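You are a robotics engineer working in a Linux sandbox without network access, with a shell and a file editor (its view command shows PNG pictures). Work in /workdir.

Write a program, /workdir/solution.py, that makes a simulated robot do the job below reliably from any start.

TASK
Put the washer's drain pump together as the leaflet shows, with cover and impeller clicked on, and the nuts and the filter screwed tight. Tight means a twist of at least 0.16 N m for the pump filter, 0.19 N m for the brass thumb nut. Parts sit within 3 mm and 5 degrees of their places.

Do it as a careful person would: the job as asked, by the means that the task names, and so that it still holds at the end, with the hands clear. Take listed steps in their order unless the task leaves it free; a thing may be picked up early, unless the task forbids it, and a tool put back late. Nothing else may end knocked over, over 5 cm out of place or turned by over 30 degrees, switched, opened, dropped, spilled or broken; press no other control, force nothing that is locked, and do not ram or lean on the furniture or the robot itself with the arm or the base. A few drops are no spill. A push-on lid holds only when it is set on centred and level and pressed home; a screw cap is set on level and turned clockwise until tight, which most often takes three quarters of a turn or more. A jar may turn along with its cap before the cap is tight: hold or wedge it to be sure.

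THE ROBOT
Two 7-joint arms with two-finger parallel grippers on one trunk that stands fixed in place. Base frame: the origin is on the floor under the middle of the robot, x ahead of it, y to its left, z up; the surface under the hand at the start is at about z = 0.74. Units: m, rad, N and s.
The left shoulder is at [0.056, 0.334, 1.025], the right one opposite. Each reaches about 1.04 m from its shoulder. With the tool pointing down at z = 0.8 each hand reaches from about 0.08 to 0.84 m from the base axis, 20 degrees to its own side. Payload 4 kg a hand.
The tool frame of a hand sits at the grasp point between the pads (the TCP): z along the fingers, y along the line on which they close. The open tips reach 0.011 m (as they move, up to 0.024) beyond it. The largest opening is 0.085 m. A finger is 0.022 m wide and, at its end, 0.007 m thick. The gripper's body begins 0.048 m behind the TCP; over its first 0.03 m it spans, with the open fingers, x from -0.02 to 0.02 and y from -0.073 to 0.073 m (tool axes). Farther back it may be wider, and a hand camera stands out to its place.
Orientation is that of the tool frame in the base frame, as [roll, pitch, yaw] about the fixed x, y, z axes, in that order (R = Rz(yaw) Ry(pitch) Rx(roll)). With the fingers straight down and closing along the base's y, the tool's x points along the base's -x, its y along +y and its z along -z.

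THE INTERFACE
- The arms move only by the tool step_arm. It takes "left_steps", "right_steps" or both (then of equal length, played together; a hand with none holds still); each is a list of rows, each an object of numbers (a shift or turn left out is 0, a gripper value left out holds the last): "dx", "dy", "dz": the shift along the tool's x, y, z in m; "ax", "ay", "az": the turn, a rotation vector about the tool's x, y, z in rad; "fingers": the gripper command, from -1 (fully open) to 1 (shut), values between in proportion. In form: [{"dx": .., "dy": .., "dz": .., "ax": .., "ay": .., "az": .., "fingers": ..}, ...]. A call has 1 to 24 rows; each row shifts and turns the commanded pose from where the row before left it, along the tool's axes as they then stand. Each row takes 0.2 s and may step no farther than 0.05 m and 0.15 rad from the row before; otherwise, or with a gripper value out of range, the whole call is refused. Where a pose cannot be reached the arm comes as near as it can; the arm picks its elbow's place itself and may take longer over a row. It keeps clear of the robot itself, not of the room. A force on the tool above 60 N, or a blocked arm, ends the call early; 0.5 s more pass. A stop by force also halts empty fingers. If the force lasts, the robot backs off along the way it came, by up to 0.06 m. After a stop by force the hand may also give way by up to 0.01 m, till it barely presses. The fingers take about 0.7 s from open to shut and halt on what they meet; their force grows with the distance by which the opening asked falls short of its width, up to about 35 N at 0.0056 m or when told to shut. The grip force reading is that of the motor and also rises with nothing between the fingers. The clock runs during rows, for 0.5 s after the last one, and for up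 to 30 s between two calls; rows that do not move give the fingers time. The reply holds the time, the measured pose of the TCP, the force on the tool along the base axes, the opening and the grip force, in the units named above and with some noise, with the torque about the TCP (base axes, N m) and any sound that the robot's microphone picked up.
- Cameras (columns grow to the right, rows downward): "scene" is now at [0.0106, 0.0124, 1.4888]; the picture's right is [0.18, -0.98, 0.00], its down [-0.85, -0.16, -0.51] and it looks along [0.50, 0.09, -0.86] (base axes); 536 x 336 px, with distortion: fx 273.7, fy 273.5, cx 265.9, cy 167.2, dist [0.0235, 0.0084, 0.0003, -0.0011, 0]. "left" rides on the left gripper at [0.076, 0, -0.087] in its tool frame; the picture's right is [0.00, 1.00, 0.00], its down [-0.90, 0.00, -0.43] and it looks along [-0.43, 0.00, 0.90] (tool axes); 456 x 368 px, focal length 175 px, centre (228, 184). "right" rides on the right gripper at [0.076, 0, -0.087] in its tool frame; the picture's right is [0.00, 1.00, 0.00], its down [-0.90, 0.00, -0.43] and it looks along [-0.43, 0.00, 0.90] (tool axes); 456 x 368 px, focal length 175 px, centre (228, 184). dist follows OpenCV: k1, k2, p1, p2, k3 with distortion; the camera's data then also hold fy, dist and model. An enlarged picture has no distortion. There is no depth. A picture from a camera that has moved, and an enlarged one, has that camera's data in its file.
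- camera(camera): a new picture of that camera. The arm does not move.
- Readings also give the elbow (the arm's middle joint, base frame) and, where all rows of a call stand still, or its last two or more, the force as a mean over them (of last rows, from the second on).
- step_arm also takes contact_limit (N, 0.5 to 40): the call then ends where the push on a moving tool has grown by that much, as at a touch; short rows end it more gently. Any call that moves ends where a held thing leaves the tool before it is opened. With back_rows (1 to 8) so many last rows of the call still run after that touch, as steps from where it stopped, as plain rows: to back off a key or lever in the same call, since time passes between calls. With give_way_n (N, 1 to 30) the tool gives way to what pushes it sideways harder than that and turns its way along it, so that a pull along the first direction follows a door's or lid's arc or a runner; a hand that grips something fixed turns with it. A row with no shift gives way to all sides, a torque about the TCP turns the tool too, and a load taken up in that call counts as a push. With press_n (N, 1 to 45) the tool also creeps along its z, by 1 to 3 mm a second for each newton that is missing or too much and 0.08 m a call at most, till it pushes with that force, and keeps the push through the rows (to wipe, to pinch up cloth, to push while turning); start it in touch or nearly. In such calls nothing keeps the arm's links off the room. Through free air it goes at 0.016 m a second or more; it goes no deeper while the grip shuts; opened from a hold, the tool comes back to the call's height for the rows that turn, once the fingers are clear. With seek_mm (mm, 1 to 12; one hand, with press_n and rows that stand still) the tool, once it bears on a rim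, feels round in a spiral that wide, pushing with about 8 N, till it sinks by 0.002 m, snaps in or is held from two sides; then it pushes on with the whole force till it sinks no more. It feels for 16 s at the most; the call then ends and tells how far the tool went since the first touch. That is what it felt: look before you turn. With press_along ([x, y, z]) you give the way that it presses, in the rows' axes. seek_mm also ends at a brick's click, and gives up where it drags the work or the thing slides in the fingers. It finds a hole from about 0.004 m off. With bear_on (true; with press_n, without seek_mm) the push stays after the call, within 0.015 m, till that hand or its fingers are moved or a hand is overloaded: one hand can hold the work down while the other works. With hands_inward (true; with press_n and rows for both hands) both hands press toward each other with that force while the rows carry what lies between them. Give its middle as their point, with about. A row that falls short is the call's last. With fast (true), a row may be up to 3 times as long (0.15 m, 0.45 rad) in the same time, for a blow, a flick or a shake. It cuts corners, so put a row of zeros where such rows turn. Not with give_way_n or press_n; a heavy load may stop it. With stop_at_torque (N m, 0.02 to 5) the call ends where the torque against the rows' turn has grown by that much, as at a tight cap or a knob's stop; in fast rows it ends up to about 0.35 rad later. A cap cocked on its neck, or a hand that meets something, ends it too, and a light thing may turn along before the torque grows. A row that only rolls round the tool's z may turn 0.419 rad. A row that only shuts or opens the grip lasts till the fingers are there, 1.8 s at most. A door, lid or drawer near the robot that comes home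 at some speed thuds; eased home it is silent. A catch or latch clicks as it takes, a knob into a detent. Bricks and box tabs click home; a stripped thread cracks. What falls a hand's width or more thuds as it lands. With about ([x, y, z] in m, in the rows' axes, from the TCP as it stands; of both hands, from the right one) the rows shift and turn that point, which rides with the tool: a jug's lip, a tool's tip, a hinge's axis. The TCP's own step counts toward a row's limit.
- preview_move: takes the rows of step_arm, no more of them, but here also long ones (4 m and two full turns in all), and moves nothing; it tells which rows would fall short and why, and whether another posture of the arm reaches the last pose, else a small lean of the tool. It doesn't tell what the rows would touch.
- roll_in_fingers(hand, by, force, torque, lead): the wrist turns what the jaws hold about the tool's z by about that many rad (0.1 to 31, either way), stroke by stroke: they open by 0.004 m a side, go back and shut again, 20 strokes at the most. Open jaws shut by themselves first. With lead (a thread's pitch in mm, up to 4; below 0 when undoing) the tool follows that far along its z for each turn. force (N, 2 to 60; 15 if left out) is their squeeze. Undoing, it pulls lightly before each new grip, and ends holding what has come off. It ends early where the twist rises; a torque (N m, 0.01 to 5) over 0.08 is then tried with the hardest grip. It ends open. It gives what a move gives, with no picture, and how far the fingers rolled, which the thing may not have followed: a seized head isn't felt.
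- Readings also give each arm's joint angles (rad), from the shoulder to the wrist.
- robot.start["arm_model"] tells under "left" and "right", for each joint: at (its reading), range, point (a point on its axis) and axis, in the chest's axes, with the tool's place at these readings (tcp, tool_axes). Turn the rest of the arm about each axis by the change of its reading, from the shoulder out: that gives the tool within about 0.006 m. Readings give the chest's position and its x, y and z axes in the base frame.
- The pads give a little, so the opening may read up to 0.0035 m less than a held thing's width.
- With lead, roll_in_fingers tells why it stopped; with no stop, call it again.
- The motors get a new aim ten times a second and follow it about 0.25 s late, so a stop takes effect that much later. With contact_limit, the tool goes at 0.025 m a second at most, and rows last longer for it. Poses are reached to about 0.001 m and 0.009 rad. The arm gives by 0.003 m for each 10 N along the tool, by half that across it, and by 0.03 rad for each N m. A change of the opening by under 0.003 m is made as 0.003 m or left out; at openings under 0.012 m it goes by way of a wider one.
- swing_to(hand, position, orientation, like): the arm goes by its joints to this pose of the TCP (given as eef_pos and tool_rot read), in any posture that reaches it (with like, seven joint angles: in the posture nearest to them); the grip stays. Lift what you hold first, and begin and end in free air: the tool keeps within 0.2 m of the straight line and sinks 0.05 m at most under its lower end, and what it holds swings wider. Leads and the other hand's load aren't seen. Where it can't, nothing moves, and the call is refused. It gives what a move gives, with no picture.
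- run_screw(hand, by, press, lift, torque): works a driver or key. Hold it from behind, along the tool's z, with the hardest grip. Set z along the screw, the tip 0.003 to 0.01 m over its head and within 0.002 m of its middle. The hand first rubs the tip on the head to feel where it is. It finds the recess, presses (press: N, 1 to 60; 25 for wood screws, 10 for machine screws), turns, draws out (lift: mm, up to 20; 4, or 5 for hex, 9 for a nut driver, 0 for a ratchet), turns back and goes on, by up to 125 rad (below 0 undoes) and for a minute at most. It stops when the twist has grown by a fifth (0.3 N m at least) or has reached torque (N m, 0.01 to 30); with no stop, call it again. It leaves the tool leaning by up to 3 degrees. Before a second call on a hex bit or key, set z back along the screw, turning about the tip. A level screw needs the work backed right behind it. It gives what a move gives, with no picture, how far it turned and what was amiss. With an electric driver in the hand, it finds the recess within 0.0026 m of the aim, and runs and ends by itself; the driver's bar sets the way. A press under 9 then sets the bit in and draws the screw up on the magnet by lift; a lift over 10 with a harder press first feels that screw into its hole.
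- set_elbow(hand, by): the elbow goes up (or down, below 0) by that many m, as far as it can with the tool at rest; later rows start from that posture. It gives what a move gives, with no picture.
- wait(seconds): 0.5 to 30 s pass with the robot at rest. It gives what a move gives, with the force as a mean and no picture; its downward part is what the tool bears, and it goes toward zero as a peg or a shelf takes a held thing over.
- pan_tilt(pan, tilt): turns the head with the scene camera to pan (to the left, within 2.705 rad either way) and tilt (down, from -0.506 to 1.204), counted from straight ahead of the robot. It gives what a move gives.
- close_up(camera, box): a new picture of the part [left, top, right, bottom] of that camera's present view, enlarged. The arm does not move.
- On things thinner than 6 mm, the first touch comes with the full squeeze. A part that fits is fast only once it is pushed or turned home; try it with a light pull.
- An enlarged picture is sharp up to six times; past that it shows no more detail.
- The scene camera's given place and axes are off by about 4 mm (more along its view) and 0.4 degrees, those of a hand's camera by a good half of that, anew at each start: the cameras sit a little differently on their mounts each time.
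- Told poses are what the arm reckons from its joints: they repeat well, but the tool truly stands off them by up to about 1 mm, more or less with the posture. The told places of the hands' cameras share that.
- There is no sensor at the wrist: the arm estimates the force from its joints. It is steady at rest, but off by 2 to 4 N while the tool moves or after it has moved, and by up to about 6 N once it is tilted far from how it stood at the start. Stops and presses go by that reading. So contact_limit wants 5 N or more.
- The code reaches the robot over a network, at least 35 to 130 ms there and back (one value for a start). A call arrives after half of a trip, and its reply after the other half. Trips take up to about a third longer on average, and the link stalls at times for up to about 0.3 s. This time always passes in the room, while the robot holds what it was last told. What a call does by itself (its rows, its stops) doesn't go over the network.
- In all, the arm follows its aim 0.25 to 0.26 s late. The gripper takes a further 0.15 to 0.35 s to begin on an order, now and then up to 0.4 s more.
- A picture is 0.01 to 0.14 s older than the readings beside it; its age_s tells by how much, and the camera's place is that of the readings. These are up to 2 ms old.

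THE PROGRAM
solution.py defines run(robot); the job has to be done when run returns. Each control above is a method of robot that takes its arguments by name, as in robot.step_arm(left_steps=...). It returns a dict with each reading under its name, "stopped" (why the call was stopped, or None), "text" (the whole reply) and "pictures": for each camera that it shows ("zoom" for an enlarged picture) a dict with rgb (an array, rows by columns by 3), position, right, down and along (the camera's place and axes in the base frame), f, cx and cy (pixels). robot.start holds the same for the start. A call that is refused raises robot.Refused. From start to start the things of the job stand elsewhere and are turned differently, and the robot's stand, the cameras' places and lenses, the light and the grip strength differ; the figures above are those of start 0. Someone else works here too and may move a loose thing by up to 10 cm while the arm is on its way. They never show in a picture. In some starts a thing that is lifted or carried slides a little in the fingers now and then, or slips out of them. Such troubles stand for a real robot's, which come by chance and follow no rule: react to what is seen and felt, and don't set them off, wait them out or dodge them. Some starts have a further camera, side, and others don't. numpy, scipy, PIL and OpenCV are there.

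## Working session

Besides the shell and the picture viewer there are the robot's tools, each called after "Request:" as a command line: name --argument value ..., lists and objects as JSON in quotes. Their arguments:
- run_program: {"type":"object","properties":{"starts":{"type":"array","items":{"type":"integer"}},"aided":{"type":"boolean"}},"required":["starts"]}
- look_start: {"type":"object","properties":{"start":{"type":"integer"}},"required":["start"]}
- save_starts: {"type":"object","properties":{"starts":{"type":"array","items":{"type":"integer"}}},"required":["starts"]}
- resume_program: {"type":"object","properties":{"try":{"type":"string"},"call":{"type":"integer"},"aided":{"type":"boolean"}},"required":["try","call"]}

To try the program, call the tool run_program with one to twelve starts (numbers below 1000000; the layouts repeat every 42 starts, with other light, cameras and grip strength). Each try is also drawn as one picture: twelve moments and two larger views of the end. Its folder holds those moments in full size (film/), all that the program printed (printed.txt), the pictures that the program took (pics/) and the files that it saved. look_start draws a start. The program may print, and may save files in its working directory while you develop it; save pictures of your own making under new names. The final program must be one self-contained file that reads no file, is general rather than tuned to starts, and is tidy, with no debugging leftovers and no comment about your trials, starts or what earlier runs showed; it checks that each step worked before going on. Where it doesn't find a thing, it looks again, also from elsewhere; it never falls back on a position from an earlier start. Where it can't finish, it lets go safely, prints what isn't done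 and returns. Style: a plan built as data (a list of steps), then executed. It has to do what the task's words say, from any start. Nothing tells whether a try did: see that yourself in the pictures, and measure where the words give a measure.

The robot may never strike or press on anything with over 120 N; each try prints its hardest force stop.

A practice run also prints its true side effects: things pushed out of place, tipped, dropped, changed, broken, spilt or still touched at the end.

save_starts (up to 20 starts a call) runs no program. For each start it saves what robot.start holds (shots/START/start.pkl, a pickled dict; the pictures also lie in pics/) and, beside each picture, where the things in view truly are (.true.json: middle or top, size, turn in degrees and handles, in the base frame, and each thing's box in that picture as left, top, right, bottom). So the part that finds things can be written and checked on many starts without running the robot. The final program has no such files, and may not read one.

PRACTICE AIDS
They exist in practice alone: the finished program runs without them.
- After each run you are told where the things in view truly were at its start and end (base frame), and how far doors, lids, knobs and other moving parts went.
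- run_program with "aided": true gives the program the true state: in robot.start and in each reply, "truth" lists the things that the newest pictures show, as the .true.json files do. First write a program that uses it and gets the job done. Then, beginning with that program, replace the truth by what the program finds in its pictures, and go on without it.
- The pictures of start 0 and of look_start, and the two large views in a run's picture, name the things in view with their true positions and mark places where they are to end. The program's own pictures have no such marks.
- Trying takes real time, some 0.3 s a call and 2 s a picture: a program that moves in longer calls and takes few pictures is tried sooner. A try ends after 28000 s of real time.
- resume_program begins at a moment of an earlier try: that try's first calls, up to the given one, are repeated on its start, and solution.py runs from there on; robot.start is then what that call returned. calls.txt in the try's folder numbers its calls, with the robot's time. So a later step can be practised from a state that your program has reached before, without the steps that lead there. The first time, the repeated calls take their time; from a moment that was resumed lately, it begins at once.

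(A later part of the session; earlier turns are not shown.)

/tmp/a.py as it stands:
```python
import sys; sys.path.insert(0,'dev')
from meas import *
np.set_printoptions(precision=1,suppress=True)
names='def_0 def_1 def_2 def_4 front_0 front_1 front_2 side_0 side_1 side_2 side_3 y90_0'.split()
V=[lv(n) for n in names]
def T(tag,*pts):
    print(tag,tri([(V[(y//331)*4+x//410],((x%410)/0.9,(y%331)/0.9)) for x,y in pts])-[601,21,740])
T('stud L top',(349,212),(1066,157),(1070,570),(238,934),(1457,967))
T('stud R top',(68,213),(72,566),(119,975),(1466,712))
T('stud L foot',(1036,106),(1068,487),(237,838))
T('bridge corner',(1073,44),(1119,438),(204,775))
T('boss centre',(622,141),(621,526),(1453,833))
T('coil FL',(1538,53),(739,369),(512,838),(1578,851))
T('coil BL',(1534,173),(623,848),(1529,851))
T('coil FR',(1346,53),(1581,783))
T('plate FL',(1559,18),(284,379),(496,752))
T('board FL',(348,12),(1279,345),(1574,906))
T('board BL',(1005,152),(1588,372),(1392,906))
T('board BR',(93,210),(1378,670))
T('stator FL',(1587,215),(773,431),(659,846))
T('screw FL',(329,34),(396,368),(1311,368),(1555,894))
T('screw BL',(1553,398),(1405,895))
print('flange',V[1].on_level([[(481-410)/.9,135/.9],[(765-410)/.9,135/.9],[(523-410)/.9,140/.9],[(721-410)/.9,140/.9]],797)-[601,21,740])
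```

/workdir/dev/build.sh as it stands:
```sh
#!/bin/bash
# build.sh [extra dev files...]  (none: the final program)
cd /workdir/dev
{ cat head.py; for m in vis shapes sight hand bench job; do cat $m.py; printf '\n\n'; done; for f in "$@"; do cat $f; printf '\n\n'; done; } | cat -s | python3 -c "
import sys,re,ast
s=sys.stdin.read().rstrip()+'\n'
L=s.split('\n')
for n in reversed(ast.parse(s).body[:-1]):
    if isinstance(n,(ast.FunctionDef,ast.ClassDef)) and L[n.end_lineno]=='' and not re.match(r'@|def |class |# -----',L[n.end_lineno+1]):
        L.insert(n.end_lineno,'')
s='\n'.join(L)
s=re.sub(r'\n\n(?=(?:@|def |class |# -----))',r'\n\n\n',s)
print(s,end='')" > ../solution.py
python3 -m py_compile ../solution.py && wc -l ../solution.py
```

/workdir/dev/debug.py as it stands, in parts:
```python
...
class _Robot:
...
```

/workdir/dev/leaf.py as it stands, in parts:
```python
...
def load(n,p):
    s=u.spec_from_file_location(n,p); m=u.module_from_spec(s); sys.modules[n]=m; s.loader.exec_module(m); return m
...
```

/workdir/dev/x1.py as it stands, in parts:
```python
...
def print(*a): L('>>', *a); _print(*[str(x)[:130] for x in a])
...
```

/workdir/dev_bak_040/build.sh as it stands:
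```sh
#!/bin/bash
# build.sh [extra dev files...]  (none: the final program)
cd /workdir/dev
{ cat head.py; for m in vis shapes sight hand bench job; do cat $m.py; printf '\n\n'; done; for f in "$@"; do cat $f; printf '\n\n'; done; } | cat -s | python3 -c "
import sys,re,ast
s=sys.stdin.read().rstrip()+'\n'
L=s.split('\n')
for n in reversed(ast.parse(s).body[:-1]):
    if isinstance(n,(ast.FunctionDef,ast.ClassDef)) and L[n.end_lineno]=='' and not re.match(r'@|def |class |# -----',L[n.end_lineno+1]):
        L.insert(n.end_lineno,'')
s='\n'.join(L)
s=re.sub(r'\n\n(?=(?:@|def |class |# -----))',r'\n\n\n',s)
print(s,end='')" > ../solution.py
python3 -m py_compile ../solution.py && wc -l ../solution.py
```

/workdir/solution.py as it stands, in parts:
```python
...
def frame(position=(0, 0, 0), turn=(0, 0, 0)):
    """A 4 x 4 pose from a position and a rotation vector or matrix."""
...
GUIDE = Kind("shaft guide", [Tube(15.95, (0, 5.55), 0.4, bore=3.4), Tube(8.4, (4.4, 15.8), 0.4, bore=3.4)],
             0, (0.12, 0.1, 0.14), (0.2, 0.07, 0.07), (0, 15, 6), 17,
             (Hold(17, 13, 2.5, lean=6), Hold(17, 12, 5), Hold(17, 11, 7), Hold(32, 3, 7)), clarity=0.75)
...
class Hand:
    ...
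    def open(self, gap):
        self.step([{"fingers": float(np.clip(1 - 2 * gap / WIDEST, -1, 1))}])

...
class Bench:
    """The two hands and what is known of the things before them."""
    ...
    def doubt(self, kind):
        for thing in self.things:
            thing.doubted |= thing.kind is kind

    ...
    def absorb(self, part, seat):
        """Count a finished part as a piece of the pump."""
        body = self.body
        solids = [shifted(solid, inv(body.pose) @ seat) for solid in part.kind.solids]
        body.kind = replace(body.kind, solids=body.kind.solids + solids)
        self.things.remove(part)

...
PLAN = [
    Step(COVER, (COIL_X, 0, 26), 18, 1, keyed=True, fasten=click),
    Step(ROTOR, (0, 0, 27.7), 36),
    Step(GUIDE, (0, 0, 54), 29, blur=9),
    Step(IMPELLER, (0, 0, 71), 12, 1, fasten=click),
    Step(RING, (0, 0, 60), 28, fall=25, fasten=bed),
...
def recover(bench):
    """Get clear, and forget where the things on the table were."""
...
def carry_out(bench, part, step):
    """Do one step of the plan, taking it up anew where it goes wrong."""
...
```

View /tmp/m.png

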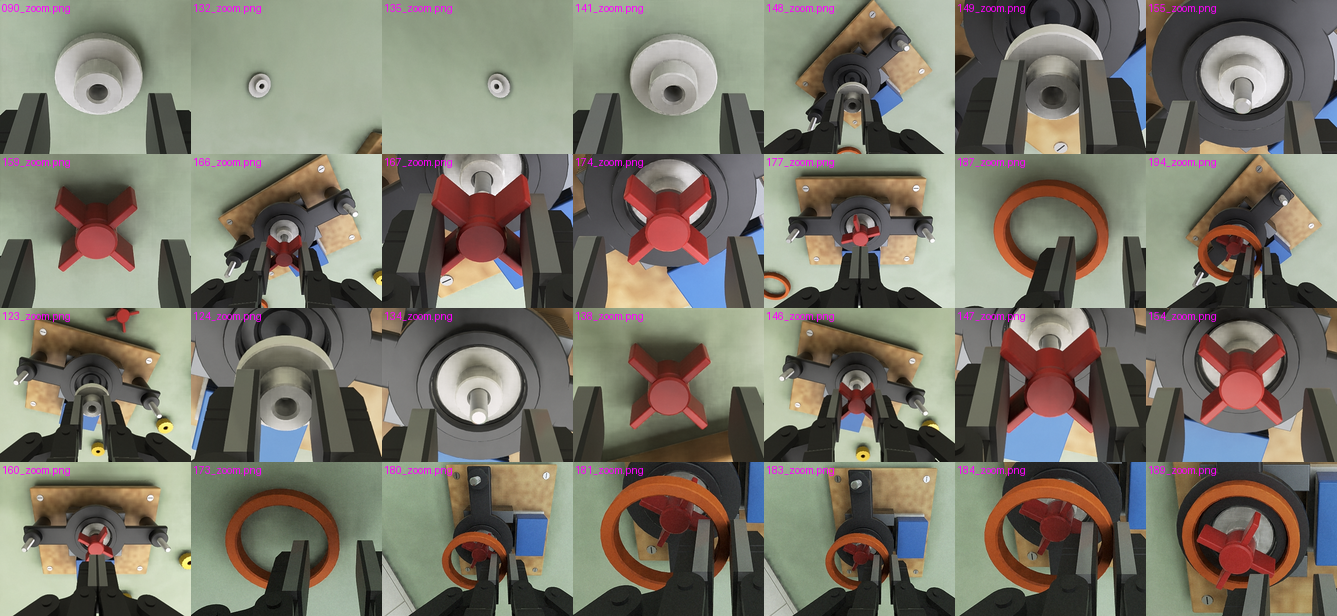

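View /workdir/runs/040_start239/film.png

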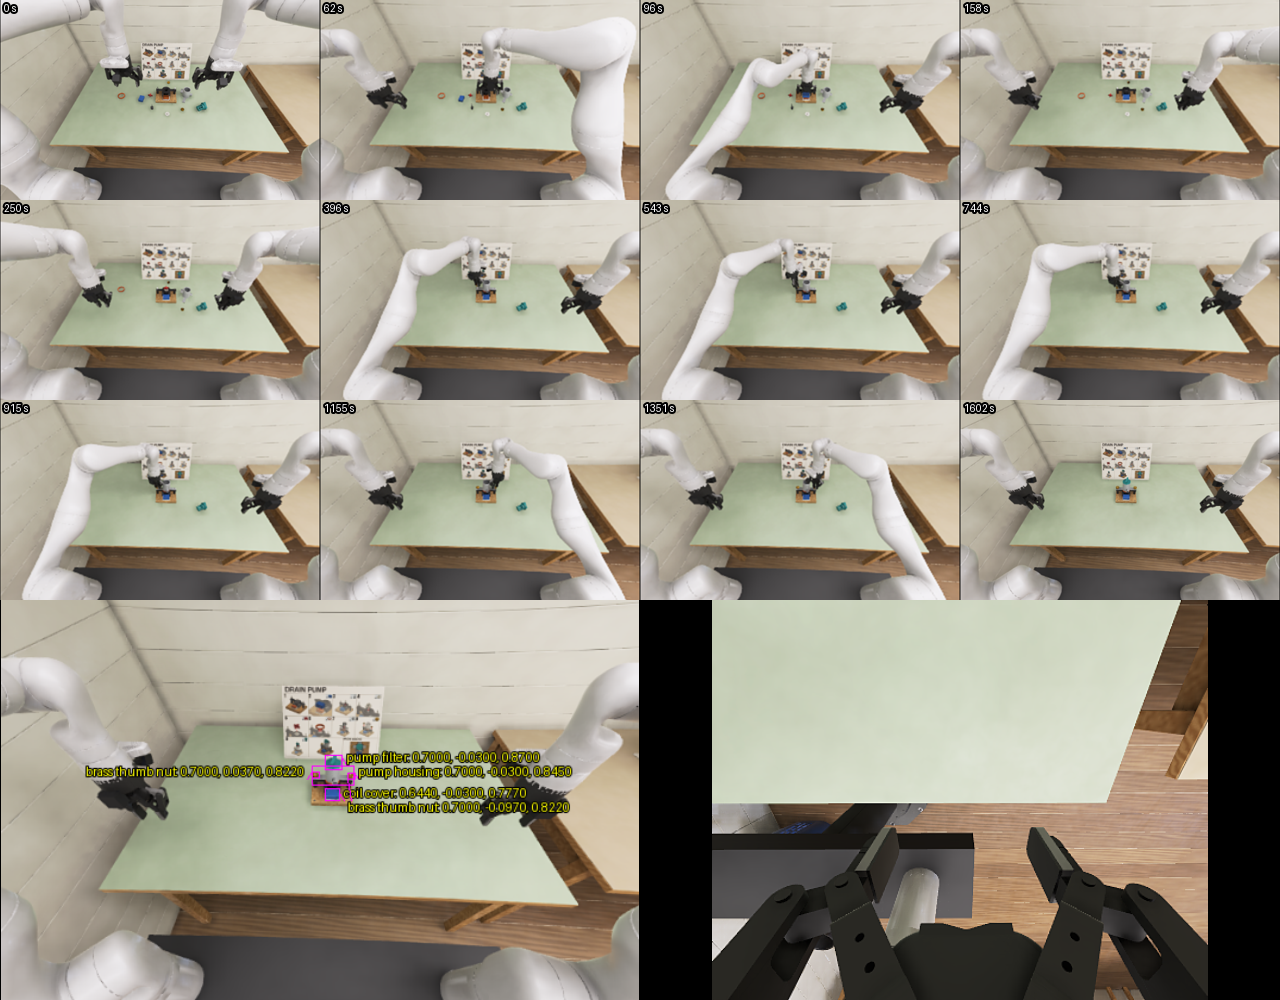

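```bash
cd /workdir/dev; python3 - <<'EOF'
import pickle
s=pickle.load(open('/workdir/shots/0/start.pkl','rb'))
am={k:{'point':[list(map(float,p)) for p in s['arm_model'][k]['point'][:2]]} for k in ('left','right')}
open('x8.py','w').write(f'''
def run(robot):
    robot = _Robot(robot)
    robot.start = dict(robot.start, arm_model={am!r}, pictures={{side: robot.camera(camera=side)['pictures'][side] for side in ('left', 'right')}})
    bench = Bench(robot, [step.kind for step in PLAN])
    bench.body.pose = frame((600, -30, 740))
    for step in PLAN[:2]:
        bench.absorb(bench.things[1], bench.body.pose @ frame(step.seat))
    recover(bench)
    bench.doubt(GUIDE)
    carry_out(bench, bench.things[1], PLAN[2])
    print('guide fitted')
''')
EOF
./build.sh debug.py x8.py
```

```text
1799 ../solution.py
```

Request:
resume_program --try "039_start35" --call 103

```text
start 35: the program ran to its end; ended at 454 s after 231 calls; force stops 0; side effects: none; picture: runs/041_start35/film.png
truly, at the start (base frame, m): magnet rotor middle [0.591, 0.105, 0.767], turned -109.0 degrees; shaft guide middle [0.429, 0.036, 0.748], turned -24.0 degrees; seal ring middle [0.459, 0.18, 0.744], turned -99.0 degrees; pump housing middle [0.555, -0.344, 0.776], turned 100.0 degrees; coil cover middle [0.501, 0.074, 0.751], turned 100.0 degrees; impeller middle [0.674, -0.048, 0.748], turned -152.0 degrees; pump filter middle [0.641, -0.207, 0.766], turned -136.0 degrees; brass thumb nut middle [0.534, -0.175, 0.747], turned 159.0 degrees; brass thumb nut middle [0.451, -0.085, 0.747], turned 51.0 degrees
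truly, at the end (base frame, m): magnet rotor middle [0.6, -0.03, 0.795], turned -155.0 degrees; shaft guide middle [0.6, -0.03, 0.802], turned 53.0 degrees; seal ring middle [0.459, 0.18, 0.744], turned -99.0 degrees; pump housing middle [0.555, -0.344, 0.776], turned 100.0 degrees; coil cover middle [0.544, -0.03, 0.777], turned -90.0 degrees; impeller middle [0.674, -0.048, 0.748], turned -152.0 degrees; pump filter middle [0.641, -0.207, 0.766], turned -136.0 degrees; brass thumb nut middle [0.534, -0.175, 0.747], turned 159.0 degrees; brass thumb nut middle [0.451, -0.085, 0.747], turned 51.0 degrees; drain pump leaflet middle [0.868, 0.032, 0.873], turned -80.0 degrees
Once more, as the left hand was stopped: stopped in row 20 (left hand): the held thing left the tool; the commanded pose is now the measured one.
guide fitted
```

```bash
cd /workdir; cp clean_040.py solution.py; d=$(ls -d runs/041* | tail -1); echo $d; grep -E "fallen|choose" $d/log.txt; cmp solution.py runs/040_start248/solution.py && echo same as run 040; grep -nE "open\(['\"]|pickle|truth|debug|TODO" solution.py; wc -l solution.py
```

```text
runs/041_start35
   fallen25 guide share 0.94 spot [330. 106.] x1 at [331.  114.7  16.5] tilt 129 true-fit no truth 9s
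   choose shaft guide tilt 129 of 0 None 0s
   choose shaft guide tilt 129 of 0 None 0s
   choose shaft guide tilt 129 of 0 None 0s
   choose shaft guide tilt 129 of 0 None 0s
   choose shaft guide tilt 129 of 0 None 0s
   choose shaft guide tilt 129 of 0 None 0s
   choose shaft guide tilt 129 of 149 left 32@3 slant 36 -> 38 goal tilt 55 0s
   fallen49 guide share 0.96 spot [268.  34.] x1 at [266.1  25.6  15.5] tilt 126 true-fit no truth 10s
   choose shaft guide tilt 126 of 0 None 0s
   choose shaft guide tilt 126 of 0 None 0s
   choose shaft guide tilt 126 of 0 None 0s
   choose shaft guide tilt 126 of 0 None 0s
   choose shaft guide tilt 126 of 0 None 0s
   choose shaft guide tilt 126 of 27 left 32@3 slant 36 -> 69 goal tilt 20 0s
   fallen51 guide share 0.80 spot [450.1   0. ] x1 at [451.1   2.6   0.6] tilt 0 true-fit no truth 9s
   choose shaft guide tilt 0 of 648 right 17@13 slant 0 -> 0 goal tilt 0 0s
same as run 040
1674 solution.py
```

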